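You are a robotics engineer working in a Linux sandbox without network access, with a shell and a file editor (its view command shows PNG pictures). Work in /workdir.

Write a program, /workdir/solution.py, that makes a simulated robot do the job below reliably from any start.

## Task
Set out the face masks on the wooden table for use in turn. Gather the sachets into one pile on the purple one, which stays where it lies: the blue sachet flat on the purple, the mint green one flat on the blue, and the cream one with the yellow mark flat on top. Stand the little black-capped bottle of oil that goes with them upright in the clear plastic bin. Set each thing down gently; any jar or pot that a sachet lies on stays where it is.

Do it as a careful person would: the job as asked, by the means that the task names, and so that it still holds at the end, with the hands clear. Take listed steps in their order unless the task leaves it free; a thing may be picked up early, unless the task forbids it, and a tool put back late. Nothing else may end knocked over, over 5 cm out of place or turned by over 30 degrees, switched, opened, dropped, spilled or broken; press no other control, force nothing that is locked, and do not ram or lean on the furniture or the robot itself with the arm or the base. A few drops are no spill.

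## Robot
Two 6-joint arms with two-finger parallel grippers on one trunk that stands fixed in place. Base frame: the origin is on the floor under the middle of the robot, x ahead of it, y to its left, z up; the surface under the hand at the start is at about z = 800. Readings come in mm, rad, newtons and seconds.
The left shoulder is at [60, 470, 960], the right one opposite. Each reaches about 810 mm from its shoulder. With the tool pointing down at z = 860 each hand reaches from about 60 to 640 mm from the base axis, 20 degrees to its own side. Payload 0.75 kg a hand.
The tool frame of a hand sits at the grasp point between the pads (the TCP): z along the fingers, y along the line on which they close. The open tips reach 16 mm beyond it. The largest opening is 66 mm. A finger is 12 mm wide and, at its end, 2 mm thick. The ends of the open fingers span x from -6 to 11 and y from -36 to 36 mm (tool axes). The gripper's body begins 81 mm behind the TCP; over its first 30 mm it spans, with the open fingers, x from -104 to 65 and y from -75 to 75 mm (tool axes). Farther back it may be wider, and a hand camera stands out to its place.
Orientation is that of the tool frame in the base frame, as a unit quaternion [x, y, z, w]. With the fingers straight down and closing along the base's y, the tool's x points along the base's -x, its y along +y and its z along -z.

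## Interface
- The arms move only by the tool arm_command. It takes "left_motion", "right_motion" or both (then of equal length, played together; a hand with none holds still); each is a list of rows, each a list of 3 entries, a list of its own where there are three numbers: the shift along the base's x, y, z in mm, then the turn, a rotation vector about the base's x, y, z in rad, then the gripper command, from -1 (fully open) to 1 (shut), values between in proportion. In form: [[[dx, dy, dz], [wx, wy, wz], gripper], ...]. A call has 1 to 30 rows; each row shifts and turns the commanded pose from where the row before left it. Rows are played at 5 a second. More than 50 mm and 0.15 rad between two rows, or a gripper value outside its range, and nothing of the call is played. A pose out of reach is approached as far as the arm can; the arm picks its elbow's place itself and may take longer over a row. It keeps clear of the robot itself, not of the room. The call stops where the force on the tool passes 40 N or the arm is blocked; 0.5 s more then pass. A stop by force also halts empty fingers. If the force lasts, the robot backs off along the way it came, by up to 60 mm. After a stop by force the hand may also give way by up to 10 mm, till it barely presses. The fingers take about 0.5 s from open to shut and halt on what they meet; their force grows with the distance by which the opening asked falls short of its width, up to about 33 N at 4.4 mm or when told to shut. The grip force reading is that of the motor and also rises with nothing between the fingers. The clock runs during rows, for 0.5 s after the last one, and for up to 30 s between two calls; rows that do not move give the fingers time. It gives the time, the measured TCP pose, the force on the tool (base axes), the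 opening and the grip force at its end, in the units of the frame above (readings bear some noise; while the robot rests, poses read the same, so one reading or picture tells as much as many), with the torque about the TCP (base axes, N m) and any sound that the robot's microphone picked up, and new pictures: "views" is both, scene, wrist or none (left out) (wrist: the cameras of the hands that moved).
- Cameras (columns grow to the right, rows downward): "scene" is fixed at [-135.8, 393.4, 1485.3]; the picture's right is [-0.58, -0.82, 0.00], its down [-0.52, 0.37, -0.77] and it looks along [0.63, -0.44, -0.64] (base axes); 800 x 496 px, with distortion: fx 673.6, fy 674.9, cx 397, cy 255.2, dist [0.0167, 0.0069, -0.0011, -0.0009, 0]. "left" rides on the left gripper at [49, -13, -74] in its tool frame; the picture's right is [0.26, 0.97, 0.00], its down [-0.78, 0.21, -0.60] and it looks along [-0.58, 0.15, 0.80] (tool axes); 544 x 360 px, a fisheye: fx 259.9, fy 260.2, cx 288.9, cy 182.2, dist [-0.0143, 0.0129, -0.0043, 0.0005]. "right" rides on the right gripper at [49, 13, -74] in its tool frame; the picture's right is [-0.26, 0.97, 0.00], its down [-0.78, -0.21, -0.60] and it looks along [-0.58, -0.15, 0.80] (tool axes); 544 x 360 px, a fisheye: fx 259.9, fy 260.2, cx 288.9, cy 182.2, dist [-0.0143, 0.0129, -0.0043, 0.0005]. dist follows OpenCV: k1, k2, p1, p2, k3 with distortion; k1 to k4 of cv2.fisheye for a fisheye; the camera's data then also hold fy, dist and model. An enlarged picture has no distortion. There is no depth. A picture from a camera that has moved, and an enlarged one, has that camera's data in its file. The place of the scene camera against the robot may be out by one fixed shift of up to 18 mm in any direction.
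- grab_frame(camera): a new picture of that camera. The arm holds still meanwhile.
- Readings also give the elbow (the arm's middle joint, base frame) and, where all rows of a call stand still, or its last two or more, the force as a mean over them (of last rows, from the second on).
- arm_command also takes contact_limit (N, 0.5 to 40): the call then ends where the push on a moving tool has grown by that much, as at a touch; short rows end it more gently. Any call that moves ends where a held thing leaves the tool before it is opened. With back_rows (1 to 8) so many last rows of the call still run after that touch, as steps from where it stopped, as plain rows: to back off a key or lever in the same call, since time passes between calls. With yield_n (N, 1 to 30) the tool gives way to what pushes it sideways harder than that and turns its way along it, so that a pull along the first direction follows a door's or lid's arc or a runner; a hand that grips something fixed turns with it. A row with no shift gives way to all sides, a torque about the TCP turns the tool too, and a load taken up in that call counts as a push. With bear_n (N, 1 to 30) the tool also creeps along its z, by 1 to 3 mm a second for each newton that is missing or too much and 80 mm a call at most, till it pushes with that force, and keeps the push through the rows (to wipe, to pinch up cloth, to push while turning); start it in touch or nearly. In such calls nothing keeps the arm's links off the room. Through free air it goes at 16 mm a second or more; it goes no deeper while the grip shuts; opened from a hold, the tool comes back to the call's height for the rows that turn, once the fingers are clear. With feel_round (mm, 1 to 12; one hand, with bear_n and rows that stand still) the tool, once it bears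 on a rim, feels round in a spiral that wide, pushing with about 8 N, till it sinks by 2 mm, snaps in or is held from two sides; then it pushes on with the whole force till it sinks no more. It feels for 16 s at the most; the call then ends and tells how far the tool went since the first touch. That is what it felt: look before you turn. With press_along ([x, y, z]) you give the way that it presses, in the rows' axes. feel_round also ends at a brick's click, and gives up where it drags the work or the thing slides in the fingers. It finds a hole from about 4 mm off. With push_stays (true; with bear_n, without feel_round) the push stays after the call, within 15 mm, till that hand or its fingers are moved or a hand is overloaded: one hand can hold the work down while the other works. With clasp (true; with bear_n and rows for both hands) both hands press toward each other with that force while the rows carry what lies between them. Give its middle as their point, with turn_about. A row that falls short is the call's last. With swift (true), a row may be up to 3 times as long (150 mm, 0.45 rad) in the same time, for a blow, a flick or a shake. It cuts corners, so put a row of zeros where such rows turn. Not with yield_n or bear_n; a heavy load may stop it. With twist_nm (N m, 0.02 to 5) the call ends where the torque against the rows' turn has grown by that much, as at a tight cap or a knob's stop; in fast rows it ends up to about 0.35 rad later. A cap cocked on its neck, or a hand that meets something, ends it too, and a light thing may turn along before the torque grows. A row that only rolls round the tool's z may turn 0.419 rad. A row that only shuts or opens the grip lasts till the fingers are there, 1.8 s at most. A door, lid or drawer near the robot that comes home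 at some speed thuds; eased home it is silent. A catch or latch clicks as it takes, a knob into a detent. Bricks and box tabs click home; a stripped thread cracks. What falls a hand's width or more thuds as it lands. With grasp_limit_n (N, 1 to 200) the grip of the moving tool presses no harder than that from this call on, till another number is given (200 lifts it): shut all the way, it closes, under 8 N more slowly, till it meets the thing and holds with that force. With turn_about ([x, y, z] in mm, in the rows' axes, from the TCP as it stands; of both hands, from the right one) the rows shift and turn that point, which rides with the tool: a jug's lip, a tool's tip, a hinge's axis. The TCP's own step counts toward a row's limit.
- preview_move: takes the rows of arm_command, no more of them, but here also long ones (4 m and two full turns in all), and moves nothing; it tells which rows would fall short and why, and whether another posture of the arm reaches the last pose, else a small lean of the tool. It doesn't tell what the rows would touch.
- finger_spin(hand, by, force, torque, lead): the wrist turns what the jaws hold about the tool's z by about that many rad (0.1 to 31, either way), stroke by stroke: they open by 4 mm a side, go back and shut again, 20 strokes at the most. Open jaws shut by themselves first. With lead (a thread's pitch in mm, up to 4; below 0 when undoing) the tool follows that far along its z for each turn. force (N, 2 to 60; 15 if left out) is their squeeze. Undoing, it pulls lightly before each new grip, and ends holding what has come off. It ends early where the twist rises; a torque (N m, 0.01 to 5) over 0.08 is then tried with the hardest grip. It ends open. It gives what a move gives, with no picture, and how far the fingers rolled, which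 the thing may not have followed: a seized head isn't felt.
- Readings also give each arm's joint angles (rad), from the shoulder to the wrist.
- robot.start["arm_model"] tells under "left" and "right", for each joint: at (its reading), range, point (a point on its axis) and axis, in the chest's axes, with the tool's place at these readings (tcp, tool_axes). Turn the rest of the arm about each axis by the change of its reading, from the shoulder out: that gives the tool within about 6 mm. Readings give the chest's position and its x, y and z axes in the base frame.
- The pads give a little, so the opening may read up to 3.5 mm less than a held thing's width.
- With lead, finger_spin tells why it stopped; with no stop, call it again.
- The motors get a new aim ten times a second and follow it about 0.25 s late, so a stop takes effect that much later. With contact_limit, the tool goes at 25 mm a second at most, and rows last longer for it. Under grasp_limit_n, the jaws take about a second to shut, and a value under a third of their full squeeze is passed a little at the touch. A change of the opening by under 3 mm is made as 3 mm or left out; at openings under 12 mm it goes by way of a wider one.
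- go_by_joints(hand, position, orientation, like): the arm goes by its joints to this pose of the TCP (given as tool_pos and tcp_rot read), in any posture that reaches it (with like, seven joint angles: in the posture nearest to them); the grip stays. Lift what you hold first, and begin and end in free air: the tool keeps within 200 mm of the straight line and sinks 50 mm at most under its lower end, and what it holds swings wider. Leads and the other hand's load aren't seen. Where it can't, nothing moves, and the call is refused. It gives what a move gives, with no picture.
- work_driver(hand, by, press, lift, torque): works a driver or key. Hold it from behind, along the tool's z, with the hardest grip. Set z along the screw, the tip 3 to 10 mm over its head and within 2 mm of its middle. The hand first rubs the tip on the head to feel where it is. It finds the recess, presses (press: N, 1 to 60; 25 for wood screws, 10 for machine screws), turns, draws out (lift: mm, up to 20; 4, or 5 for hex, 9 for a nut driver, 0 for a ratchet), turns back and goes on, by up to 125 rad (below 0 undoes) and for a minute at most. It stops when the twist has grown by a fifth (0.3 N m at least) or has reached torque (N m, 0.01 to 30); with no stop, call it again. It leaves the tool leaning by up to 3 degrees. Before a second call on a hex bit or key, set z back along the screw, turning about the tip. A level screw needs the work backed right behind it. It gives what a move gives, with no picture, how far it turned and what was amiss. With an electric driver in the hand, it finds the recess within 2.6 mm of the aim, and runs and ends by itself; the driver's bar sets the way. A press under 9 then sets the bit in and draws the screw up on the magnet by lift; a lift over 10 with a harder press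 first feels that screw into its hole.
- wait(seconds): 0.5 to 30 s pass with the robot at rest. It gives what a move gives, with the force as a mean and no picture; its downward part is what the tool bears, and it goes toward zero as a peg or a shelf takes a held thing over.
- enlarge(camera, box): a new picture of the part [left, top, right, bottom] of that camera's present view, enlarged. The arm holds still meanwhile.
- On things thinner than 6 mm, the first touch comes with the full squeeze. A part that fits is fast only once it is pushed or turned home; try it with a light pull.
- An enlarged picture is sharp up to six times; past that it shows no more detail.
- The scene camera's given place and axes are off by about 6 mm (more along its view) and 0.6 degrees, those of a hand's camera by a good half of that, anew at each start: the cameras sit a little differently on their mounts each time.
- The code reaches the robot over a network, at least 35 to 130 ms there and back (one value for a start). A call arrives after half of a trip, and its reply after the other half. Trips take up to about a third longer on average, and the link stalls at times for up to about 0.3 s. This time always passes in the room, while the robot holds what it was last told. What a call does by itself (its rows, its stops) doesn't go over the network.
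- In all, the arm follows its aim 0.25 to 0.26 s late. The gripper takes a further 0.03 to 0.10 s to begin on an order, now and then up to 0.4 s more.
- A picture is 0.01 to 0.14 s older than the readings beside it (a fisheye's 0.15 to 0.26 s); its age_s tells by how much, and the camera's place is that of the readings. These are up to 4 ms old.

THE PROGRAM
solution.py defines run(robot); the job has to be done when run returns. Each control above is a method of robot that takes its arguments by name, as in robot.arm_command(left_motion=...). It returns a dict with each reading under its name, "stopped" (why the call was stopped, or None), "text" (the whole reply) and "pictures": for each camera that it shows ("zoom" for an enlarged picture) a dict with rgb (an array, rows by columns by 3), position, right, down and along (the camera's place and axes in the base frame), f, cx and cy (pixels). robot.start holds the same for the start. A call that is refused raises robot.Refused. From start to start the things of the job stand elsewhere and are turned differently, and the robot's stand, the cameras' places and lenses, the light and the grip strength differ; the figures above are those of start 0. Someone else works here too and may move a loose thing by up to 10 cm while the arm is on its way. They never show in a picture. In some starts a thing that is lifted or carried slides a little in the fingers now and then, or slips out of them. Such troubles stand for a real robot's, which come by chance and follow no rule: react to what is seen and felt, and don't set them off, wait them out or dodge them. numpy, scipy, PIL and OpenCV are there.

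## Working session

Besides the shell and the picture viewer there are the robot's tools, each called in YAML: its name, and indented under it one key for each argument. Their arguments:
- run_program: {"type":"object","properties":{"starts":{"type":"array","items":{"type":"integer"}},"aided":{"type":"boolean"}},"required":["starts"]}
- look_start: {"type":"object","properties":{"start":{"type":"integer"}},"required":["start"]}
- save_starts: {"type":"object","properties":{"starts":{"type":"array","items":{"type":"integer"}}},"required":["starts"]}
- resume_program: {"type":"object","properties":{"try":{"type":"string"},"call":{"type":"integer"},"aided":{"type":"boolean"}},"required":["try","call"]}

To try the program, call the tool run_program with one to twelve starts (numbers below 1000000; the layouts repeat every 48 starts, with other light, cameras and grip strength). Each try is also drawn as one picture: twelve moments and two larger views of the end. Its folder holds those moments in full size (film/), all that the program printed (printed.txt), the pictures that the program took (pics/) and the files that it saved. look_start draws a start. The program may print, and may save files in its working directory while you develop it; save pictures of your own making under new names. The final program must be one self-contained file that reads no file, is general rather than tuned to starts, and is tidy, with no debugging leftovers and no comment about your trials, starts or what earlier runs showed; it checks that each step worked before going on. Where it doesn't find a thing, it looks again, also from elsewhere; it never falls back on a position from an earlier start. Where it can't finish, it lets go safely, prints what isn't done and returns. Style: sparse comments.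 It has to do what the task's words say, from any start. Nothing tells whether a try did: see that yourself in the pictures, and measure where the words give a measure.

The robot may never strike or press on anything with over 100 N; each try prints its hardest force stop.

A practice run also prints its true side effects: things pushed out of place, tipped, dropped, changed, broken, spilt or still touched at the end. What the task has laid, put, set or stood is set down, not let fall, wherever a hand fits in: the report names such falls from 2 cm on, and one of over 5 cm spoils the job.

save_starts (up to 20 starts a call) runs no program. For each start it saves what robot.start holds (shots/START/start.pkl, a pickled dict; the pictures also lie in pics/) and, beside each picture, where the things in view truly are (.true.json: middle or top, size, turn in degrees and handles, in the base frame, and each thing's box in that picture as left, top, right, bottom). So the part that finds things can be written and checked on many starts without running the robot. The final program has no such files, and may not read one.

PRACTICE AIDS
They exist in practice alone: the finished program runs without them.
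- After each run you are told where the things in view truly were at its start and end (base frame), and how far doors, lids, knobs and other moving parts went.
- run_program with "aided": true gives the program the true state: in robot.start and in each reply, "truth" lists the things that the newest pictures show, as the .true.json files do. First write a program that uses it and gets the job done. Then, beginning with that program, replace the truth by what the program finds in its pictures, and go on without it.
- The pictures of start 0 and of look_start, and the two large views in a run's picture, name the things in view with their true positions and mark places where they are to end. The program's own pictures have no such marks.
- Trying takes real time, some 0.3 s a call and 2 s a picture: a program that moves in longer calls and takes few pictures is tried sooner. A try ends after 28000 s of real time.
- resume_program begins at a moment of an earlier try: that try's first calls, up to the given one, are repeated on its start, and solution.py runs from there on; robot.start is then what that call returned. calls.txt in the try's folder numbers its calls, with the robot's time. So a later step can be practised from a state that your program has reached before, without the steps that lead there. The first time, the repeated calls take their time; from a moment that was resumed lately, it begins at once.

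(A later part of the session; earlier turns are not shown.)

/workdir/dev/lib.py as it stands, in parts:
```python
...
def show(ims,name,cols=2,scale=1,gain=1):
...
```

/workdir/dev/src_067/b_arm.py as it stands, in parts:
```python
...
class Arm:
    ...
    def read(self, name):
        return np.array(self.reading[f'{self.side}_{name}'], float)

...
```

```bash
cd /workdir; cat src/a_geom.py; cat dev/spy.py; cat dev/mk.sh; cat dev/only_bottle.py dev/justbottle.py; cat dev/lib.py
```

```text
"""Piles the face mask sachets on the purple one and stands the oil bottle in the clear bin."""
import re
from collections import deque, namedtuple
from contextlib import suppress
from functools import partial
from itertools import product

import cv2
import numpy as np
from scipy.spatial.transform import Rotation

# Sizes of the things, in mm. A thing's place is [x, y, z, yaw of its long side].
TABLE = 800.
SACHET = np.array([79., 57.5, 2.5])
STAND_HEIGHTS = (53., 95.)
STAND_RADIUS = 37.
BOTTLE_RADIUS, BOTTLE_HEIGHT = 16., 83.
CAP_RADIUS, CAP_HEIGHT = 12., 18.
BIN, BIN_FLOOR = np.array([103., 73., 37.5]), 3.
ORDER = ('purple', 'blue', 'mint', 'cream')

UP = np.array([0., 0., 1.])
DEG = np.pi / 180


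class Trouble(Exception):
    """A step did not go as planned."""


def turn(vector):
    return Rotation.from_rotvec(vector).as_matrix()


def turn_of(matrix):
    return Rotation.from_matrix(matrix).as_rotvec()


def about(axis, angle):
    i, j = (axis + 1) % 3, (axis + 2) % 3
    matrix = np.zeros(np.shape(angle) + (3, 3))
    matrix[..., axis, axis] = 1
    matrix[..., i, i] = matrix[..., j, j] = np.cos(angle)
    matrix[..., j, i] = np.sin(angle)
    matrix[..., i, j] = -np.sin(angle)
    return matrix


def level(angle):
    return np.array([np.cos(angle), np.sin(angle), 0.])


def wrap(angle, period=2 * np.pi):
    return (angle + period / 2) % period - period / 2


def norm(vector):
    return np.linalg.norm(vector, axis=-1)


def placed(place, points):
    return points @ about(2, place[3]).T + place[:3]


def lies_within(point, place, half):
    return (np.abs((point - place)[:3] @ about(2, place[3])) < half)[:2].all()


# ---------------------------------------------------------------- kinematics

UPPER_ARM, ELBOW_SKEW, FOREARM, HAND, TIP = 305.85, .1959, 300., 199.8, 15.
LOW = np.array([-3.054, -1.815, .035, -3.054, 0., -3.054])
HIGH = np.array([3.054, 1.2217, 2.75, 3.054, 2.199, 3.054])
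SHOULDER = {'left': np.array([60., 470., 960.]), 'right': np.array([60., -470., 960.])}
SENSE = {'left': np.array([-1., 1, 1, -1, 1, -1]), 'right': np.ones(6)}
OUTWARD = {'left': 1, 'right': -1}


def links(side, joints):
    q = (joints * SENSE[side]).T
    waist = about(2, q[0])
    elbow = SHOULDER[side] + UPPER_ARM * (waist @ about(1, q[1] + ELBOW_SKEW))[..., 2]
    forearm = waist @ about(1, q[1] + q[2])
    return elbow, elbow + FOREARM * forearm[..., 2], forearm @ about(2, q[3]) @ about(1, q[4]) @ about(2, q[5])


def forward(side, joints):
    _, wrist, axes = links(side, joints)
    return wrist + HAND * axes[..., 2], axes


def inverse(side, tcp, axes):
    """Joint angles for tool poses, and the wrist's distance from the shoulder."""
    wrist = tcp - HAND * axes[..., 2] - SHOULDER[side]
    x, y, z = wrist.T
    span = norm(wrist)
    bend = np.arccos(np.clip((span ** 2 - UPPER_ARM ** 2 - FOREARM ** 2) / (2 * UPPER_ARM * FOREARM), -1, 1))
    raised = np.arctan2(np.hypot(x, y), z) - np.arctan2(FOREARM * np.sin(bend), UPPER_ARM + FOREARM * np.cos(bend))
    waist = np.arctan2(y, x)
    m = np.swapaxes(about(2, waist) @ about(1, raised + bend), -1, -2) @ axes
    q = [waist, raised - ELBOW_SKEW, bend + ELBOW_SKEW, np.arctan2(m[..., 1, 2], m[..., 0, 2]),
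         np.arccos(np.clip(m[..., 2, 2], -1, 1)), np.arctan2(m[..., 2, 1], -m[..., 2, 0])]
    return np.stack(q, -1) * SENSE[side], span


# A waypoint is [x, y, z of the fingertips' middle, heading, pitch below level, opening].
# A hold tells which hand is meant and how it is rolled about its fingers.
Hold = namedtuple('Hold', 'side roll')


def waypoint(tip, heading, pitch, opening):
    return np.array([*tip, heading, pitch, opening], float)


def shifted(point, shift):
    return point + np.r_[shift, 0, 0, 0]


def opened(way, opening):
    return way * [1, 1, 1, 1, 1, 0] + [0, 0, 0, 0, 0, opening]


def poses(hold, way):
    axes = about(2, way[..., 3]) @ about(1, np.pi / 2 + way[..., 4]) @ about(2, hold.roll)
    return way[..., :3] - TIP * axes[..., 2], axes


def refine(way, step, swing):
    way = np.asarray(way)
    points = [way[:1]]
    for a, b in zip(way, way[1:]):
        count = int(max(norm(b[:3] - a[:3]) / step, np.abs(b[3:5] - a[3:5]).max() / swing)) + 1
        points.append(np.linspace(a, b, count + 1)[1:])
    return np.concatenate(points)


def _spy():
    S=type('S',(),{})()
    def wrapm(cls,name,before=None,after=None):
        f=getattr(cls,name)
        def g(self,*a,**k):
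            if before: before(self,*a,**k)
            r=f(self,*a,**k)
            if after: after(self,r,*a,**k)
            return r
        setattr(cls,name,g)
    def look(self,r,arm,watch=None,least=.4,**kw):
        w=self.world
        TAP.mark('look',side=arm.side,kw=dict(kw,watch=watch,load=bool(self.load)),ok=r,mean=w.mean.copy(),known=set(w.known),slack=self.shots[-1].slack,spread=w.spread.copy())
    wrapm(Job,'look',after=look)
    def misses(self,r,shot,name,sa,fitting,least):
        f=fitting/max(shot.open_edge(name,sa),36)
        if f<.5 or r: print('<%s%.2f w%.2f?%d>'%(name[:2],f,shot.share(shot.wood(),name,sa),TAP.n),end='')
    wrapm(Job,'misses',after=misses)
    wrapm(Job,'survey',after=lambda self,r: print('views',len(self.shots),end=''))
    def pick(self,name,g):
        print('\n'+name[:2],'%s%s f%d p%d'%(g.hold.side[0],'u' if g.hold.roll*OUTWARD[g.hold.side]<0 else 'd',round(g.angle/DEG)%180,round(g.pitch/DEG)),end=' ')
        TAP.mark('pick',name=name,grasp=tuple(g[1:]))
    wrapm(Job,'pick',pick)
    def lay(self,name,l,least):
        S.job=self; S.h=self.world['purple'][3]+l.turn; S.g=self.load; S.yaw=S.h-self.load.angle; S.first=True; S.off=l.offset
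        print('>%+d p%d/%d s%d'%(round(wrap(S.h)/DEG),round(l.pitch/DEG),round(l.hang/DEG),l.slide)+' o%d'%round(norm(l.offset))*int(norm(l.offset)>0),end=' ')
    wrapm(Job,'lay',lay)
    def check(self,r,name):
        t=(self.world['purple']+self.world[self.piled[-2]])/2+np.r_[S.off,0]; e=((self.world[name]-t)[:3]@about(2,S.h))[:2]; tw=wrap(self.world[name][3]-S.yaw,np.pi)/DEG
        print('(%d %d t%d)'%(*e.round(),round(tw)),end=' ')
        if S.first: TAP.mark('laid',name=name,e=e,tw=tw,angle=S.g.angle,side=S.g.hold.side,roll=S.g.hold.roll)
        S.first=False
    wrapm(Job,'check_sachet',after=check)
    wrapm(Job,'take_bottle',lambda self,r: print('\nbottle %s p%d'%(r.hold.side[0],round(r.pitch/DEG)),end=' '),lambda self,_,r: print('w%.1f'%self.arms[r.hold.side].read('width'),end=' '))
    wrapm(Arm,'lower',after=lambda self,r,*a: print('w%.1f dz%.0f'%(self.read('width'),r),end=' '))
    wrapm(Shot,'tint',after=lambda self,r,name,sa: print('T%.2f'%r,end=' ') if len(sa)==1 and not r<.2 else 0)
    _play=Arm.play
    def play(self,aims):
        if 'left the tool' in (self.reading.get('stopped') or '') and self.opening==PINCH: print('~%d'%TAP.n,end=' ')
        _play(self,aims)
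    Arm.play=play
    wrapm(Arm,'pinch',after=lambda self,r: print('w%.1f/%d'%(self.read('width'),self.read('finger_force')),end=' '))
    wrapm(Job,'back_off',lambda self: print('@%d'%TAP.n,end=' '))
_spy()
#!/bin/bash
cd /workdir; cat src/[a-y]_*.py "$@" dev/hook.py > solution.py; python -m py_compile solution.py


def _do(self):
    self.use('left'); self.survey()
    for i in range(2):
        try: return self.stand_bottle()
        except Trouble as e:
            print('T:',e)
            if 'where it was' not in str(e): return
Job.do=_do
_play=Arm.play
def play(self,aims,openings,**o):
    if o or not(15<self.read('width')<33 and max(openings)==0): return _play(self,aims,openings,**o)
    for i in range(0,len(aims),2):
        w=self.read('width'); _play(self,aims[i:i+2],openings[i:i+2])
        if abs(self.read('width')-w)>.6: print('<w %.1f at z %.0f>'%(self.read('width'),self.read('tool_pos')[2]),end=' ')
Arm.play=play


def _do(self):
    self.attempt(self.survey)
    ok=self.attempt(self.stand_bottle)
    for side in list(self.out): self.attempt(self.park, side)
    return [] if ok else ['bottle']
Job.do=_do
import glob,json,pickle,time,os,sys
for f in sorted(glob.glob('/workdir/src/[a-y]_*.py')): exec(compile(open(f).read(),f,'exec'))
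np.set_printoptions(suppress=True,precision=2,linewidth=170)
def name_truth(T):
    o={}; S=sorted({(tuple(t['centre']),t['yaw']) for t in T if t['name']=='face mask sachet' and 'centre' in t and 'yaw' in t})
    for c,y in S:
        n='blue' if c[2]>880 else 'purple' if c[2]<820 else 'mint' if 'cream' in o else 'cream'
        o[n]=np.array([c[0],c[1],c[2]+.5,np.radians(y+90)])
    for t in T:
        if 'centre' not in t: continue
        if t['name']=='oil dropper bottle': o['bottle']=np.array([*t['centre'],0.])
        if t['name']=='clear organiser bin': o['bin']=np.array([*t['centre'],np.radians(t['yaw']+90)])
    return o
def truth(s):
    T=[]
    for c in ['scene','left','right']: T+=[t for t in json.load(open(f'/workdir/shots/{s%48}/pics/000_{c}.true.json'))['things'] if 'centre' in t]
    return name_truth(T)
def start(s): return pickle.load(open(f'/workdir/shots/{s}/start.pkl','rb'))
def show(ims,name,cols=2,scale=1,gain=1):
    ims=[np.clip(i.astype(float)*gain,0,255).astype(np.uint8) for i in ims]
    ims=[np.dstack([i]*3) if i.ndim==2 else i for i in ims]
    H=max(i.shape[0] for i in ims); W=max(i.shape[1] for i in ims)
    ims=[cv2.copyMakeBorder(i,0,H-i.shape[0],0,W-i.shape[1],cv2.BORDER_CONSTANT) for i in ims]
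    while len(ims)%cols: ims.append(ims[0]*0)
    im=np.vstack([np.hstack(ims[i:i+cols]) for i in range(0,len(ims),cols)])
    if scale!=1: im=cv2.resize(im,None,fx=scale,fy=scale,interpolation=cv2.INTER_AREA)
    cv2.imwrite(f'/workdir/view/{name}.png',im[:,:,::-1])
def rundir(n,s): return f'/workdir/runs/{int(n):03d}_start{s}'
def load(n,s):
    L=pickle.load(open(rundir(n,s)+'/log.pkl','rb'))
    F=[f for f in sorted(glob.glob(rundir(n,s)+'/pics/*.png'),key=lambda f:int(os.path.basename(f).split('_')[0])) if not os.path.basename(f).startswith('000')]
    for r,f in zip([r for r in L if r.get('pictures')],F): r['file']=f
    return L
def pic(n,s,rec,key=None):
    key=key or list(rec['pictures'])[0]
    c=dict(rec['pictures'][key]); c['rgb']=cv2.imread(rec['file'])[:,:,::-1].copy(); return c
class FakeArm(Arm):
    def __init__(s,side,reading): s.side=side; s.reading=reading; s.wood_hues=[]
def shots_of(n,s):
    L=load(n,s); out=[]; last=None
    for i,r in enumerate(L):
        if 'left_tool_pos' in r: last=r
        if r['call'] in('grab_frame','enlarge'):
            nx=L[i+1] if i+1<len(L) and L[i+1]['call']=='mark' else {}
            out.append((r,last,nx))
    return out
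def scatter(series,title='',W=520,H=340,xl=None,yl=None):
    im=np.full((H,W,3),255,np.uint8); A=np.concatenate([np.array(p,float).reshape(-1,2) for p,c in series])
    xl=xl or (A[:,0].min(),A[:,0].max()+1e-9); yl=yl or (A[:,1].min(),A[:,1].max()+1e-9)
    f=lambda x,y:(int(40+(x-xl[0])/(xl[1]-xl[0])*(W-50)),int(H-20-(y-yl[0])/(yl[1]-yl[0])*(H-40)))
    for t in np.linspace(0,1,6):
        x=xl[0]+t*(xl[1]-xl[0]); y=yl[0]+t*(yl[1]-yl[0])
        cv2.line(im,f(x,yl[0]),f(x,yl[1]),(225,)*3); cv2.line(im,f(xl[0],y),f(xl[1],y),(225,)*3)
        cv2.putText(im,'%.3g'%x,(f(x,0)[0]-14,H-5),0,.38,(0,0,0)); cv2.putText(im,'%.3g'%y,(1,f(0,y)[1]+4),0,.38,(0,0,0))
    for p,c in series:
        for x,y in np.array(p,float).reshape(-1,2): cv2.circle(im,f(x,y),2,c,-1)
    cv2.putText(im,title,(45,14),0,.5,(0,0,0)); return im
def why(hold,way,solids):
    way=refine(way,20,.15); j,span=inverse(hold.side,*poses(hold,way))
    elbow,wrist,axes=links(hold.side,j); tcp=wrist+HAND*axes[...,2]
    finger=FINGER+np.multiply.outer(way[:,5]/2,[0,1,0])[:,None]
    fingers=np.concatenate([finger,finger*[1,-1,1]],1)@np.swapaxes(axes,1,2)+tcp[:,None]; body=BODY[hold.side]@np.swapaxes(axes,1,2)+tcp[:,None]
    m=np.minimum(j-LOW,HIGH-j).min(0)
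    return 'jump %.2f span %d q5 %.2f lim %.2f(j%d) table %d body %d fing %d arm %d'%(np.abs(np.diff(j,axis=0)).max() if len(j)>1 else 0,span.max(),j[:,4].min(),m.min(),m.argmin(),body[...,2].min()-TABLE,clearance(body,solids),clearance(fingers,solids),clearance(np.linspace(wrist,elbow,8)-40*UP,solids))
def scene(s,n='blue'):
    W=truth(s); i=ORDER.index(n)
    base=[PLATFORM,cylinder(W['bottle'],16,83),Solid(W['bin'],BIN,15.)]+[slab(W[k]) for k in ORDER[i+1:]]
    st={k:cylinder(W[k],37,W[k][2]-802.5) for k in ORDER[1:]}
    return W,base+[v for k,v in st.items() if k!=n],base+list(st.values())
def replay(n,s):
    job=Job.__new__(Job); job.world,job.shots,job.hints,job.stands,job.piled=World(),[],{},{},['purple']
    for r,last,nx in shots_of(n,s):
        sd=list(r['pictures'])[0]; arm=FakeArm(sd,last); arm.shoot=lambda: Shot(pic(n,s,r),arm)
        job.look(arm,seek=ORDER if len(job.shots)<7 else ())
        yield job,job.shots[-1],r
```

```bash
cd /workdir; ls runs/072_start539 | head; ls runs/072_start539/pics | sort -n | grep png | sed -n 35,60p | tr '\n' ' '; echo; ls runs/072_start571/pics | sort -n | grep png | sed -n 35,62p | tr '\n' ' '; ls runs/072_start539/film; cat dev/hook.py
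```

```text
calls.txt
film
film.png
pics
printed.txt
solution.py
183_left.png 194_left.png 217_left.png 221_right.png 225_right.png 238_right.png 241_right.png 244_right.png 247_right.png 251_right.png 254_right.png 257_right.png 260_right.png 263_right.png 267_right.png 270_right.png 273_right.png 276_right.png 280_right.png 284_left.png 287_left.png 292_right.png 295_right.png 298_right.png 301_right.png 304_right.png 
185_left.png 194_left.png 217_left.png 222_right.png 225_right.png 235_right.png 254_right.png 257_right.png 260_right.png 264_right.png 267_right.png 270_right.png 273_right.png 276_right.png 280_right.png 283_right.png 286_right.png 289_right.png 293_right.png 296_right.png 299_right.png 302_right.png 306_left.png 310_left.png 313_left.png 316_left.png 319_left.png 322_left.png 00_0s.png
01_46s.png
02_69s.png
03_109s.png
04_159s.png
05_201s.png
06_290s.png
07_364s.png
08_514s.png
09_709s.png
10_789s.png
11_924s.png


import pickle as _pk, time as _time, traceback as _tb
class _Tap:
    def __init__(s, robot):
        s._r = robot; s.start = robot.start; s.Refused = robot.Refused; s.log = []; s.n = 0; s.truth = robot.start.get('truth')
    def mark(s, tag, **kw): s.log.append(dict(call='mark', tag=tag, n=s.n, **kw))
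    def __getattr__(s, name):
        f = getattr(s._r, name)
        def call(**kw):
            r = f(**kw); s.n += 1
            d = {k: v for k, v in r.items() if k != 'pictures'}
            d['pictures'] = {c: {k: v for k, v in p.items() if k != 'rgb'} for c, p in (r.get('pictures') or {}).items()}
            d.update(call=name, kw=kw, n=s.n); s.log.append(d)
            if r.get('truth'): s.truth = r['truth']
            return r
        return call
_run = run
def run(robot):
    global TAP
    np.set_printoptions(suppress=True, precision=2, linewidth=200)
    TAP = _Tap(robot); TAP.mark('start', **{k: v for k, v in robot.start.items() if k not in ('pictures', 'arm_model', 'text')})
    try: _run(TAP)
    except Trouble as e: print('TROUBLE',TAP.n,e)
    except Exception: print(_tb.format_exc()[-400:])
    finally: import resource; print('M%d'%(resource.getrusage(0).ru_maxrss/1024),end=''); _pk.dump(TAP.log, open('log.pkl', 'wb'))
```

```bash
cd /workdir; python - <<'E'
exec(open('dev/lib.py').read())
def rd(r,n): return cv2.imread(f'runs/072_start{r}/pics/{n}.png')[:,:,::-1]
show([rd(539,n) for n in ['217_left','221_right','225_right','238_right']]+[rd(571,n) for n in ['222_right','225_right','235_right','254_right']],'a',cols=2,scale=1)
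E
cat runs/072_start539/pics/225_right.json | head -40
```

```text
{"position": [244.6, 61.5, 943.5], "right": [0.2494, 0.9617, 0.1133], "down": [0.3541, -0.1995, 0.9137], "along": [0.9014, -0.1877, -0.3903], "f": 259.9, "cx": 288.9, "cy": 182.2, "fy": 260.2, "dist": [-0.0143, 0.0129, -0.0043, 0.0005], "model": "fisheye", "age_s": 0.182}
```

View /workdir/view/a.png

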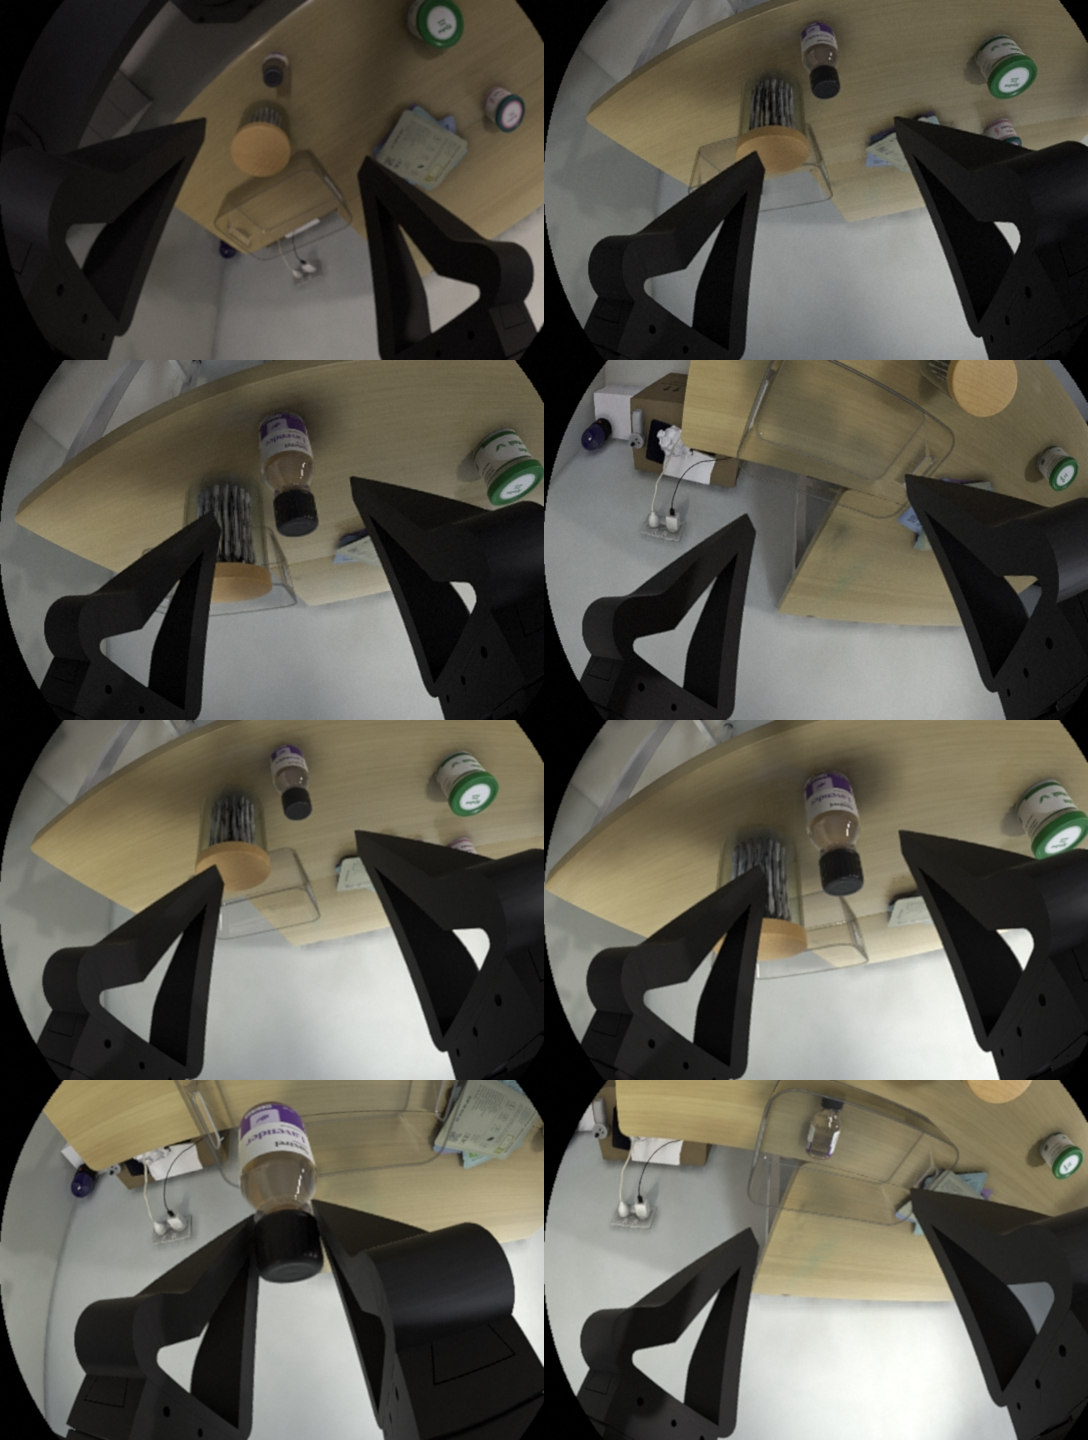

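```bash
cd /workdir; cat > dev/probe.py <<'E'
import numpy as np
def run(robot):
    np.set_printoptions(suppress=True,precision=1)
    def rep(r,tag):
        T=[t for t in r.get('truth') or [] if 'bottle' in t['name']]
        print(tag,'tcp',r['right_tool_pos'],'rot',r['right_tcp_rot'],'w',r['right_width'],'f',r['right_finger_force'],r.get('stopped'),[{k:v for k,v in t.items() if k not in('name','box')} for t in T][:1])
    r=robot.start; rep(r,'start')
    p=robot.grab_frame(camera='right'); print([t for t in p.get('truth') or [] if 'bottle' in t['name']])
    for i in range(8):
        r=robot.arm_command(right_motion=[[[0,0,10],[0,0,0],1]]*2,views='wrist' if i in(1,7) else 'none'); rep(r,i)
        if r['stopped']: break
E
cp dev/probe.py solution.py
```

```text
(no output)
```

resume_program:
  try: "072_start539"
  call: 194
  aided: true

```text
start 539: the program ran to its end; ended at 362 s after 9 calls; force stops 0; side effects: oil bottle is still touched; picture: runs/073_start539/film.png
truly, at the start (base frame, mm): oil dropper bottle middle [450.0, 120.0, 840.0], turned -90.0 degrees; clear organiser bin top [550.0, -101.0, 803.0], turned 176.0 degrees; face mask sachet middle [420.0, -20.0, 897.0], turned -90.0 degrees; face mask sachet middle [628.0, 154.0, 802.0], turned -69.0 degrees; face mask sachet middle [630.0, 330.0, 855.0], turned -90.0 degrees; face mask sachet middle [430.0, 260.0, 855.0], turned -90.0 degrees; cotton bud pot middle [420.0, -20.0, 847.0], turned -90.0 degrees; lid middle [450.0, 120.0, 874.0], turned -90.0 degrees; clay mask jar middle [430.0, 260.0, 825.0], turned -90.0 degrees; clear organiser bin middle [550.0, -101.0, 837.0], turned 176.0 degrees; face cream jar middle [630.0, 330.0, 825.0], turned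 -90.0 degrees
truly, at the end (base frame, mm): oil dropper bottle middle [354.0, 50.0, 977.0], turned -95.0 degrees; clear organiser bin top [550.0, -101.0, 803.0], turned 176.0 degrees; face mask sachet middle [637.0, 146.0, 807.0]; face mask sachet middle [628.0, 154.0, 802.0], turned -69.0 degrees; face mask sachet middle [633.0, 157.0, 811.0]; face mask sachet middle [628.0, 153.0, 815.0]; lid middle [346.0, 49.0, 1010.0], turned -95.0 degrees; cotton bud pot middle [420.0, -25.0, 847.0], turned -88.0 degrees; lid middle [430.0, 260.0, 848.0], turned -90.0 degrees; clay mask jar middle [430.0, 260.0, 825.0], turned -90.0 degrees; clear organiser bin middle [550.0, -101.0, 837.0], turned 176.0 degrees; lid middle [630.0, 330.0, 848.0], turned -90.0 degrees; face cream jar middle [630.0, 330.0, 825.0], turned -90.0 degrees
start tcp [370.1, 46.6, 831.9] rot [0.011, 0.963, -0.01, 0.268] w 30.0 f 32.7 None [{'centre': [362.0, 47.0, 840.0], 'size': [32.0, 32.0, 80.0], 'yaw': -101.0, 'tilt': 0, 'foot_top_z': [800.0, 880.0]}]
[{'name': 'oil dropper bottle', 'centre': [362.0, 47.0, 840.0], 'size': [32.0, 32.0, 80.0], 'yaw': -101.0, 'tilt': 0, 'foot_top_z': [800.0, 880.0]}]
0 tcp [368.5, 42.6, 833.7] rot [0.007, 0.965, -0.023, 0.263] w 30.0 f 32.4 None [{'centre': [361.0, 43.0, 842.0], 'size': [32.0, 32.0, 80.0], 'yaw': -101.0, 'tilt': 1, 'foot_top_z': [802.0, 883.0]}]
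1 tcp [368.3, 42.5, 846.0] rot [0.006, 0.965, -0.028, 0.26] w 26.7 f 19.6 None [{'centre': [351.0, 43.0, 842.0], 'size': [32.0, 32.0, 80.0], 'yaw': -97.0, 'tilt': 14, 'foot_top_z': [799.0, 885.0]}]
2 tcp [369.3, 43.3, 864.4] rot [0.006, 0.965, -0.031, 0.261] w 26.1 f 32.6 None [{'centre': [352.0, 44.0, 860.0], 'size': [32.0, 32.0, 80.0], 'yaw': -96.0, 'tilt': 14, 'foot_top_z': [817.0, 903.0]}]
3 tcp [369.8, 44.3, 884.3] rot [0.006, 0.965, -0.031, 0.261] w 26.1 f 32.6 None [{'centre': [353.0, 45.0, 880.0], 'size': [32.0, 32.0, 80.0], 'yaw': -96.0, 'tilt': 14, 'foot_top_z': [837.0, 923.0]}]
4 tcp [370.2, 45.3, 904.5] rot [0.006, 0.965, -0.032, 0.261] w 26.1 f 32.5 None [{'centre': [353.0, 46.0, 900.0], 'size': [32.0, 32.0, 80.0], 'yaw': -96.0, 'tilt': 14, 'foot_top_z': [857.0, 943.0]}]
5 tcp [370.5, 47.7, 925.9] rot [0.006, 0.965, -0.03, 0.26] w 26.1 f 32.7 None [{'centre': [353.0, 48.0, 922.0], 'size': [32.0, 32.0, 80.0], 'yaw': -96.0, 'tilt': 14, 'foot_top_z': [879.0, 965.0]}]
6 tcp [370.7, 48.8, 950.5] rot [0.006, 0.965, -0.026, 0.261] w 26.1 f 32.1 None [{'centre': [354.0, 49.0, 946.0], 'size': [32.0, 32.0, 80.0], 'yaw': -95.0, 'tilt': 14, 'foot_top_z': [903.0, 989.0]}]
7 tcp [370.6, 48.8, 980.9] rot [0.008, 0.964, -0.018, 0.265] w 26.1 f 32.8 None [{'centre': [354.0, 50.0, 977.0], 'size': [32.0, 32.0, 80.0], 'yaw': -95.0, 'tilt': 14, 'foot_top_z': [933.0, 1020.0]}]
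```

resume_program:
  try: "072_start571"
  call: 195
  aided: true

```text
start 571: the program ran to its end; ended at 363 s after 9 calls; force stops 0; side effects: oil bottle is still touched; oil bottle/cap is still touched; picture: runs/074_start571/film.png
truly, at the start (base frame, mm): oil dropper bottle middle [450.0, 121.0, 840.0], turned -90.0 degrees; clear organiser bin top [592.0, -66.0, 803.0], turned -177.0 degrees; face mask sachet middle [420.0, -19.0, 897.0], turned -90.0 degrees; face mask sachet middle [646.0, 169.0, 802.0], turned -170.0 degrees; face mask sachet middle [630.0, 331.0, 855.0], turned -90.0 degrees; face mask sachet middle [430.0, 261.0, 855.0], turned -90.0 degrees; lid middle [450.0, 121.0, 874.0], turned -90.0 degrees; cotton bud pot middle [420.0, -19.0, 847.0], turned -90.0 degrees; clay mask jar middle [430.0, 261.0, 825.0], turned -90.0 degrees; clear organiser bin middle [592.0, -66.0, 837.0], turned -177.0 degrees; face cream jar middle [630.0, 331.0, 825.0], turned -90.0 degrees
truly, at the end (base frame, mm): oil dropper bottle middle [373.0, 55.0, 961.0], turned -106.0 degrees; clear organiser bin top [592.0, -66.0, 803.0], turned -177.0 degrees; face mask sachet middle [652.0, 165.0, 807.0]; face mask sachet middle [646.0, 169.0, 802.0], turned -170.0 degrees; face mask sachet middle [645.0, 166.0, 811.0]; face mask sachet middle [644.0, 163.0, 815.0]; lid middle [375.0, 55.0, 995.0], turned -106.0 degrees; cotton bud pot middle [420.0, -24.0, 847.0], turned -88.0 degrees; lid middle [430.0, 258.0, 848.0], turned -90.0 degrees; clay mask jar middle [430.0, 258.0, 825.0], turned -90.0 degrees; clear organiser bin middle [592.0, -66.0, 837.0], turned -177.0 degrees; lid middle [630.0, 327.0, 848.0], turned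 -89.0 degrees; face cream jar middle [630.0, 327.0, 825.0], turned -89.0 degrees
truly, parts that move: dial turns from 0 (shut) to 355 (open) degrees: 0 at the start, 0 to 0 on the way, 0 at the end
start tcp [372.3, 50.8, 828.9] rot [0.004, 0.967, -0.012, 0.254] w 30.6 f 24.0 None [{'centre': [372.0, 53.0, 842.0], 'size': [32.0, 32.0, 80.0], 'yaw': -101.0, 'tilt': 1, 'foot_top_z': [802.0, 882.0]}]
[{'name': 'oil dropper bottle', 'centre': [372.0, 53.0, 842.0], 'size': [32.0, 32.0, 80.0], 'yaw': -101.0, 'tilt': 1, 'foot_top_z': [802.0, 882.0]}]
0 tcp [370.2, 46.1, 828.8] rot [-0.001, 0.968, -0.025, 0.248] w 30.6 f 24.6 None [{'centre': [371.0, 49.0, 842.0], 'size': [32.0, 32.0, 80.0], 'yaw': -101.0, 'tilt': 2, 'foot_top_z': [802.0, 883.0]}]
1 tcp [369.8, 46.1, 843.5] rot [-0.001, 0.969, -0.027, 0.246] w 30.6 f 24.8 None [{'centre': [370.0, 49.0, 857.0], 'size': [32.0, 32.0, 80.0], 'yaw': -101.0, 'tilt': 3, 'foot_top_z': [816.0, 898.0]}]
2 tcp [370.2, 47.4, 863.6] rot [-0.001, 0.969, -0.027, 0.247] w 28.8 f 19.2 None [{'centre': [371.0, 48.0, 841.0], 'size': [32.0, 32.0, 80.0], 'yaw': -106.0, 'tilt': 7, 'foot_top_z': [799.0, 883.0]}]
3 tcp [370.0, 48.8, 885.0] rot [0.001, 0.969, -0.027, 0.246] w 22.3 f 24.1 None [{'centre': [370.0, 49.0, 854.0], 'size': [32.0, 32.0, 80.0], 'yaw': -106.0, 'tilt': 6, 'foot_top_z': [812.0, 896.0]}]
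4 tcp [370.9, 49.5, 903.4] rot [0.001, 0.968, -0.027, 0.248] w 22.3 f 25.2 None [{'centre': [371.0, 50.0, 872.0], 'size': [32.0, 32.0, 80.0], 'yaw': -106.0, 'tilt': 5, 'foot_top_z': [830.0, 914.0]}]
5 tcp [371.2, 51.3, 930.1] rot [0.001, 0.968, -0.024, 0.249] w 22.3 f 25.1 None [{'centre': [372.0, 51.0, 899.0], 'size': [32.0, 32.0, 80.0], 'yaw': -105.0, 'tilt': 5, 'foot_top_z': [857.0, 941.0]}]
6 tcp [372.1, 53.6, 972.3] rot [0.006, 0.967, -0.008, 0.255] w 22.3 f 24.9 None [{'centre': [373.0, 55.0, 941.0], 'size': [32.0, 32.0, 80.0], 'yaw': -106.0, 'tilt': 4, 'foot_top_z': [900.0, 983.0]}]
7 tcp [371.7, 54.4, 991.5] rot [0.004, 0.967, -0.007, 0.254] w 22.3 f 24.9 None [{'centre': [373.0, 55.0, 960.0], 'size': [32.0, 32.0, 80.0], 'yaw': -106.0, 'tilt': 4, 'foot_top_z': [919.0, 1002.0]}]
```

```bash
cd /workdir; cp dev/final_072.py solution.py; ls -dt runs/* | head -3
```

```text
runs/074_start571
runs/073_start539
runs/072_start571
```

```bash
cd /workdir; md5sum solution.py dev/final_072.py; cat > dev/probe.py <<'E'
import numpy as np
def run(robot):
    def rep(r,tag):
        T=[t for t in r.get('truth') or [] if 'bottle' in t['name']]
        print(tag,'tcp',r['right_tool_pos'],'w',r['right_width'],'f',r['right_finger_force'],'F',r['right_ft_force'],r.get('stopped'),[(t['centre'],t['tilt']) for t in T][:1])
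    r=robot.start; rep(r,'start'); print(r['right_tcp_rot'], 'out of reach' in r['text'])
    p=robot.grab_frame(camera='right'); print([(t['centre'],t['tilt']) for t in p.get('truth') or [] if 'bottle' in t['name']])
    w=r['right_width']
    if w>8:
        r=robot.arm_command(right_motion=[[[0,0,0],[0,0,0],1-(w+2)/33]],views='wrist'); rep(r,'loose'); print(r['text'][:300])
        r=robot.arm_command(right_motion=[[[0,0,0],[0,0,0],1-v/33] for v in np.linspace(w+2,58,7)[1:]],views='wrist'); rep(r,'open'); print(r['text'][:300])
    else:
        r=robot.wait(seconds=2); r=robot.grab_frame(camera='scene'); print([(t['centre'],t['tilt']) for t in r.get('truth') or [] if 'bottle' in t['name']])
E
cp dev/probe.py solution.py
```

```text
2a0c78e94bf75def553234fb0f46463b  solution.py
2a0c78e94bf75def553234fb0f46463b  dev/final_072.py
```

resume_program:
  try: "072_start539"
  call: 195
  aided: true

```text
start 539: the program ran to its end; ended at 358 s after 3 calls; force stops 0; side effects: oil bottle tipped; oil bottle was dropped, not set down; picture: runs/075_start539/film.png
truly, at the start (base frame, mm): oil dropper bottle middle [450.0, 120.0, 840.0], turned -90.0 degrees; clear organiser bin top [550.0, -101.0, 803.0], turned 176.0 degrees; face mask sachet middle [420.0, -20.0, 897.0], turned -90.0 degrees; face mask sachet middle [628.0, 154.0, 802.0], turned -69.0 degrees; face mask sachet middle [630.0, 330.0, 855.0], turned -90.0 degrees; face mask sachet middle [430.0, 260.0, 855.0], turned -90.0 degrees; cotton bud pot middle [420.0, -20.0, 847.0], turned -90.0 degrees; lid middle [450.0, 120.0, 874.0], turned -90.0 degrees; clay mask jar middle [430.0, 260.0, 825.0], turned -90.0 degrees; clear organiser bin middle [550.0, -101.0, 837.0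], turned 176.0 degrees; face cream jar middle [630.0, 330.0, 825.0], turned -90.0 degrees
truly, at the end (base frame, mm): clear organiser bin top [550.0, -101.0, 803.0], turned 176.0 degrees; face mask sachet middle [637.0, 146.0, 807.0]; face mask sachet middle [628.0, 154.0, 802.0], turned -69.0 degrees; face mask sachet middle [633.0, 157.0, 811.0]; face mask sachet middle [628.0, 153.0, 815.0]; cotton bud pot middle [420.0, -25.0, 847.0], turned -88.0 degrees; lid middle [430.0, 260.0, 848.0], turned -90.0 degrees; clay mask jar middle [430.0, 260.0, 825.0], turned -90.0 degrees; clear organiser bin middle [550.0, -101.0, 837.0], turned 176.0 degrees; lid middle [630.0, 330.0, 848.0], turned -90.0 degrees; face cream jar middle [630.0, 330.0, 825.0], turned -90.0 degrees
start tcp [368.3, 45.4, 875.9] w 0.0 f 25.3 F [0.6, 0.7, 0.4] stopped in row 5 (right hand): the held thing left the tool; the commanded pose is now the measured one [([151.0, 89.0, 61.0], 90)]
[0.013, 0.964, -0.009, 0.265] False
[([151.0, 89.0, 61.0], 91)]
[]
```

resume_program:
  try: "072_start571"
  call: 208
  aided: true

```text
start 571: the program ran to its end; ended at 382 s after 3 calls; force stops 0; side effects: none; picture: runs/076_start571/film.png
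truly, at the start (base frame, mm): oil dropper bottle middle [450.0, 121.0, 840.0], turned -90.0 degrees; clear organiser bin top [592.0, -66.0, 803.0], turned -177.0 degrees; face mask sachet middle [420.0, -19.0, 897.0], turned -90.0 degrees; face mask sachet middle [646.0, 169.0, 802.0], turned -170.0 degrees; face mask sachet middle [630.0, 331.0, 855.0], turned -90.0 degrees; face mask sachet middle [430.0, 261.0, 855.0], turned -90.0 degrees; lid middle [450.0, 121.0, 874.0], turned -90.0 degrees; cotton bud pot middle [420.0, -19.0, 847.0], turned -90.0 degrees; clay mask jar middle [430.0, 261.0, 825.0], turned -90.0 degrees; clear organiser bin middle [592.0, -66.0, 837.0], turned -177.0 degrees; face cream jar middle [630.0, 331.0, 825.0], turned -90.0 degrees
truly, at the end (base frame, mm): oil dropper bottle middle [600.0, -93.0, 843.0], turned -97.0 degrees; clear organiser bin top [592.0, -66.0, 803.0], turned -177.0 degrees; face mask sachet middle [652.0, 165.0, 807.0]; face mask sachet middle [646.0, 169.0, 802.0], turned -170.0 degrees; face mask sachet middle [645.0, 166.0, 811.0]; face mask sachet middle [644.0, 163.0, 815.0]; lid middle [600.0, -93.0, 877.0], turned -97.0 degrees; clear organiser bin middle [592.0, -66.0, 837.0], turned -177.0 degrees; cotton bud pot middle [420.0, -24.0, 847.0], turned -88.0 degrees; lid middle [430.0, 258.0, 848.0], turned -90.0 degrees; clay mask jar middle [430.0, 258.0, 825.0], turned -90.0 degrees; lid middle [630.0, 327.0, 848.0], turned -89.0 degrees; face cream jar middle [630.0, 327.0, 825.0], turned -89.0 degrees
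start tcp [600.7, -93.7, 875.0] w 22.3 f 25.1 F [8.9, 9.0, 12.1] None [([600.0, -92.0, 843.0], 1)]
[-0.059, 0.964, 0.014, 0.26] False
[([601.0, -92.0, 843.0], 1)]
loose tcp [600.9, -93.3, 875.7] w 24.1 f 0.0 F [-4.4, -3.9, -0.8] None [([600.0, -92.0, 843.0], 0)]
time: 379.7
left_tool_pos: [283.3, 536.4, 1105.5]
left_tcp_rot: [-0.133, 0.987, 0.012, 0.086]
left_ft_force: [2.7, 0.4, 0.2]
left_mean force: [2.5, 0.43, 0.52]
left_torque: [-0.03, 0.01, 0.05]
left_width: 64.4
left_finger_force: 0.0
left_joint angles: [-0.291, -0.518, 0.0, 1.915, 0.002, 1.571, -0.02
open tcp [601.9, -93.2, 876.7] w 57.6 f 0.2 F [-0.7, -0.6, -0.4] None [([600.0, -93.0, 843.0], 0)]
time: 381.9
left_tool_pos: [283.3, 536.4, 1105.6]
left_tcp_rot: [-0.133, 0.987, 0.013, 0.087]
left_ft_force: [3.4, 0.6, -0.2]
left_mean force: [2.18, 0.62, 0.3]
left_torque: [-0.02, 0.03, 0.03]
left_width: 64.4
left_finger_force: 0.1
left_joint angles: [-0.291, -0.52, 0.0, 1.915, 0.002, 1.571, -0.02
```

```bash
cd /workdir; cp dev/final_072.py solution.py; ls -dt runs/* | head -3
```

```text
runs/076_start571
runs/075_start539
runs/074_start571
```

```bash
cd /workdir; ls runs/073_start539/pics runs/074_start571/pics | grep png; python - <<'E'
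exec(open('dev/lib.py').read())
ims=[]
for r in ['073_start539','074_start571']:
    F=sorted(glob.glob(f'runs/{r}/pics/*_right.png'),key=lambda f:int(os.path.basename(f).split('_')[0]))[-3:]
    print(F); ims+=[cv2.imread(f)[:260,130:430,::-1] for f in F]
show(ims,'a',cols=3,scale=1.3,gain=1.4)
E
```

```text
231_right.png
233_right.png
239_right.png
232_right.png
234_right.png
241_right.png
['runs/073_start539/pics/231_right.png', 'runs/073_start539/pics/233_right.png', 'runs/073_start539/pics/239_right.png']
['runs/074_start571/pics/232_right.png', 'runs/074_start571/pics/234_right.png', 'runs/074_start571/pics/241_right.png']
```

View /workdir/view/a.png

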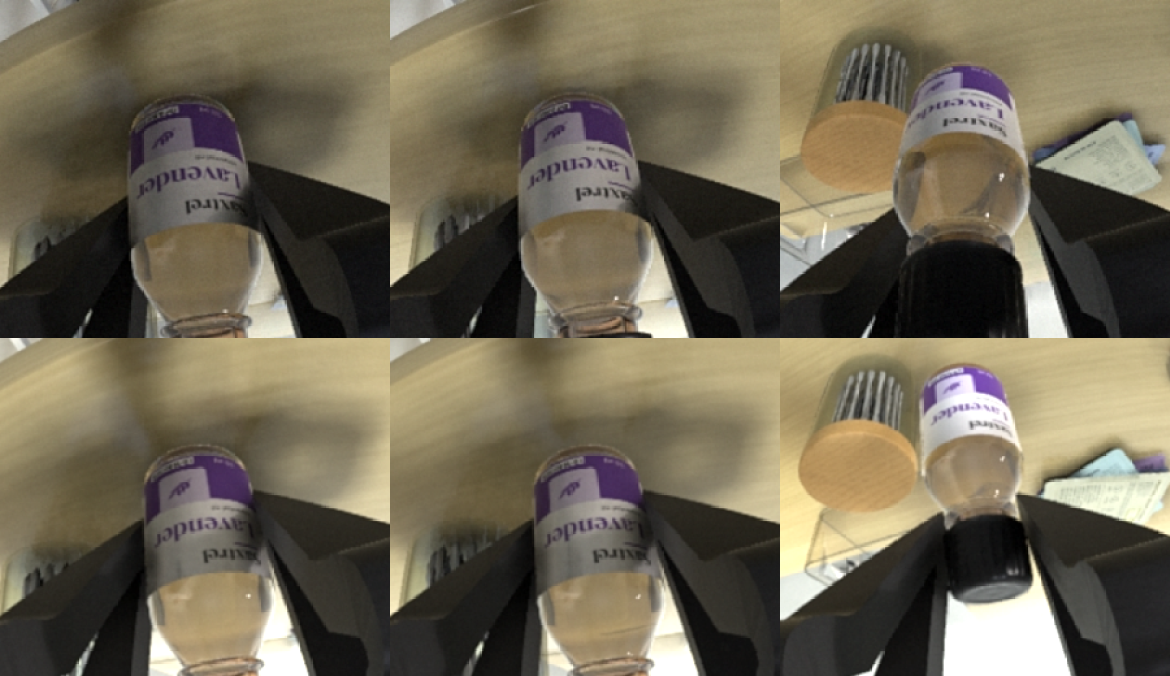

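```bash
cd /workdir; cat > dev/probe.py <<'E'
import numpy as np
def run(robot):
    r=robot.start
    T=[t for t in r.get('truth') or [] if 'bottle' in t['name']]
    print('tcp',r['right_tool_pos'],r['right_tcp_rot'],'w',r['right_width'],'F',r['right_ft_force'],r['right_joint angles'],r.get('stopped'))
    print([l for l in r['text'].split('\n') if not l.startswith(('left_','right_','chest','time'))][:6])
    p=robot.grab_frame(camera='right'); print([(t['centre'],t['tilt']) for t in p.get('truth') or [] if 'bottle' in t['name']])
E
cp dev/probe.py solution.py
```

```text
(no output)
```

resume_program:
  try: "072_start571"
  call: 210
  aided: true

```text
start 571: the program ran to its end; ended at 381 s after 1 calls; force stops 0; side effects: oil bottle is still touched; picture: runs/077_start571/film.png
truly, at the start (base frame, mm): oil dropper bottle middle [450.0, 121.0, 840.0], turned -90.0 degrees; clear organiser bin top [592.0, -66.0, 803.0], turned -177.0 degrees; face mask sachet middle [420.0, -19.0, 897.0], turned -90.0 degrees; face mask sachet middle [646.0, 169.0, 802.0], turned -170.0 degrees; face mask sachet middle [630.0, 331.0, 855.0], turned -90.0 degrees; face mask sachet middle [430.0, 261.0, 855.0], turned -90.0 degrees; lid middle [450.0, 121.0, 874.0], turned -90.0 degrees; cotton bud pot middle [420.0, -19.0, 847.0], turned -90.0 degrees; clay mask jar middle [430.0, 261.0, 825.0], turned -90.0 degrees; clear organiser bin middle [592.0, -66.0, 837.0], turned -177.0 degrees; face cream jar middle [630.0, 331.0, 825.0], turned -90.0 degrees
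truly, at the end (base frame, mm): oil dropper bottle middle [601.0, -91.0, 843.0], turned -98.0 degrees; clear organiser bin top [592.0, -66.0, 803.0], turned -177.0 degrees; face mask sachet middle [652.0, 165.0, 807.0]; face mask sachet middle [646.0, 169.0, 802.0], turned -170.0 degrees; face mask sachet middle [645.0, 166.0, 811.0]; face mask sachet middle [644.0, 163.0, 815.0]; lid middle [601.0, -91.0, 878.0], turned -98.0 degrees; clear organiser bin middle [592.0, -66.0, 837.0], turned -177.0 degrees; cotton bud pot middle [420.0, -24.0, 847.0], turned -88.0 degrees; lid middle [430.0, 258.0, 848.0], turned -90.0 degrees; clay mask jar middle [430.0, 258.0, 825.0], turned -90.0 degrees; lid middle [630.0, 327.0, 848.0], turned -89.0 degrees; face cream jar middle [630.0, 327.0, 825.0], turned -89.0 degrees
tcp [602.6, -92.2, 875.2] [-0.06, 0.962, 0.017, 0.266] w 24.5 F [12.0, 11.4, 2.3] [0.691, 0.927, 0.0, 0.799, -0.337, 0.976, 0.693] None
["right hand out of reach, approached as far as the arm can: row 1 (row 1: the arm can't take that pose from this posture; short by 0.0 mm and 0.052 rad)", "right joints allow a turn about the tool's z of: [2.269, -3.665]"]
[([601.0, -91.0, 843.0], 0)]
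```

resume_program:
  try: "072_start571"
  call: 211
  aided: true

```text
start 571: the program ran to its end; ended at 382 s after 1 calls; force stops 0; side effects: oil bottle is still touched; picture: runs/078_start571/film.png
truly, at the start (base frame, mm): oil dropper bottle middle [450.0, 121.0, 840.0], turned -90.0 degrees; clear organiser bin top [592.0, -66.0, 803.0], turned -177.0 degrees; face mask sachet middle [420.0, -19.0, 897.0], turned -90.0 degrees; face mask sachet middle [646.0, 169.0, 802.0], turned -170.0 degrees; face mask sachet middle [630.0, 331.0, 855.0], turned -90.0 degrees; face mask sachet middle [430.0, 261.0, 855.0], turned -90.0 degrees; lid middle [450.0, 121.0, 874.0], turned -90.0 degrees; cotton bud pot middle [420.0, -19.0, 847.0], turned -90.0 degrees; clay mask jar middle [430.0, 261.0, 825.0], turned -90.0 degrees; clear organiser bin middle [592.0, -66.0, 837.0], turned -177.0 degrees; face cream jar middle [630.0, 331.0, 825.0], turned -90.0 degrees
truly, at the end (base frame, mm): oil dropper bottle middle [601.0, -92.0, 843.0], turned -98.0 degrees; clear organiser bin top [592.0, -66.0, 803.0], turned -177.0 degrees; face mask sachet middle [652.0, 165.0, 807.0]; face mask sachet middle [646.0, 169.0, 802.0], turned -170.0 degrees; face mask sachet middle [645.0, 166.0, 811.0]; face mask sachet middle [644.0, 163.0, 815.0]; lid middle [600.0, -91.0, 878.0], turned -98.0 degrees; clear organiser bin middle [592.0, -66.0, 837.0], turned -177.0 degrees; cotton bud pot middle [420.0, -24.0, 847.0], turned -88.0 degrees; lid middle [430.0, 258.0, 848.0], turned -90.0 degrees; clay mask jar middle [430.0, 258.0, 825.0], turned -90.0 degrees; lid middle [630.0, 327.0, 848.0], turned -89.0 degrees; face cream jar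 middle [630.0, 327.0, 825.0], turned -89.0 degrees
tcp [602.5, -92.4, 875.0] [-0.06, 0.962, 0.017, 0.266] w 24.5 F [10.4, 10.1, 2.0] [0.691, 0.927, 0.0, 0.799, -0.337, 0.976, 0.693] None
["right joints allow a turn about the tool's z of: [2.269, -3.665]"]
[([601.0, -92.0, 843.0], 0)]
```

resume_program:
  try: "072_start571"
  call: 212
  aided: true

```text
start 571: the program ran to its end; ended at 385 s after 1 calls; force stops 0; side effects: oil bottle tipped; picture: runs/079_start571/film.png
truly, at the start (base frame, mm): oil dropper bottle middle [450.0, 121.0, 840.0], turned -90.0 degrees; clear organiser bin top [592.0, -66.0, 803.0], turned -177.0 degrees; face mask sachet middle [420.0, -19.0, 897.0], turned -90.0 degrees; face mask sachet middle [646.0, 169.0, 802.0], turned -170.0 degrees; face mask sachet middle [630.0, 331.0, 855.0], turned -90.0 degrees; face mask sachet middle [430.0, 261.0, 855.0], turned -90.0 degrees; lid middle [450.0, 121.0, 874.0], turned -90.0 degrees; cotton bud pot middle [420.0, -19.0, 847.0], turned -90.0 degrees; clay mask jar middle [430.0, 261.0, 825.0], turned -90.0 degrees; clear organiser bin middle [592.0, -66.0, 837.0], turned -177.0 degrees; face cream jar middle [630.0, 331.0, 825.0], turned -90.0 degrees
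truly, at the end (base frame, mm): oil dropper bottle middle [578.0, -99.0, 819.0], turned -80.0 degrees; clear organiser bin top [592.0, -66.0, 803.0], turned -178.0 degrees; face mask sachet middle [652.0, 165.0, 807.0]; face mask sachet middle [646.0, 169.0, 802.0], turned -170.0 degrees; face mask sachet middle [645.0, 166.0, 811.0]; face mask sachet middle [644.0, 163.0, 815.0]; lid middle [544.0, -105.0, 819.0], turned -80.0 degrees; clear organiser bin middle [592.0, -66.0, 837.0], turned -178.0 degrees; cotton bud pot middle [420.0, -24.0, 847.0], turned -88.0 degrees; lid middle [430.0, 258.0, 848.0], turned -90.0 degrees; clay mask jar middle [430.0, 258.0, 825.0], turned -90.0 degrees; lid middle [630.0, 327.0, 848.0], turned -89.0 degrees; face cream jar middle [630.0, 327.0, 825.0], turned -89.0 degrees
tcp [561.3, -102.5, 889.8] [-0.061, 0.964, 0.01, 0.259] w 25.6 F [20.1, 18.5, -3.4] [0.726, 0.749, 0.0, 1.08, -0.379, 0.911, 0.771] None
["right joints allow a turn about the tool's z of: [2.269, -3.84]"]
[([578.0, -99.0, 819.0], 90)]
```

```bash
cd /workdir; cp dev/final_072.py solution.py
```

```text
(no output)
```

```bash
cd /workdir; cat > dev/probe.py <<'E'
import numpy as np
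def run(robot):
    def rep(r,tag):
        T=[t for t in r.get('truth') or [] if 'bottle' in t['name']]
        print(tag,r['right_tool_pos'],'w',r['right_width'],'f',r['right_finger_force'],(r.get('stopped') or '')[:50],[(t['centre'],t['tilt']) for t in T][:1])
    Z=[0,0,0]
    if DX: robot.arm_command(right_motion=[[[DX/3,0,DZ/3],Z,1-58/33]]*3)
    robot.arm_command(right_motion=[[Z,Z,1-v/33] for v in (53,48,43,38)])
    robot.arm_command(right_motion=[[Z,Z,1-v/33] for v in (28,19,9,0)],grasp_limit_n=FORCE)
    r=robot.wait(seconds=.5); rep(r,'grip')
    r=robot.arm_command(right_motion=[[[0,0,28],Z,1]]+[[[0,0,10],Z,1]]*15); rep(r,'lift')
    r=robot.wait(seconds=1); rep(r,'end')
E
(echo "FORCE,DX,DZ=8,0,0"; cat dev/probe.py) > solution.py
```

```text
(no output)
```

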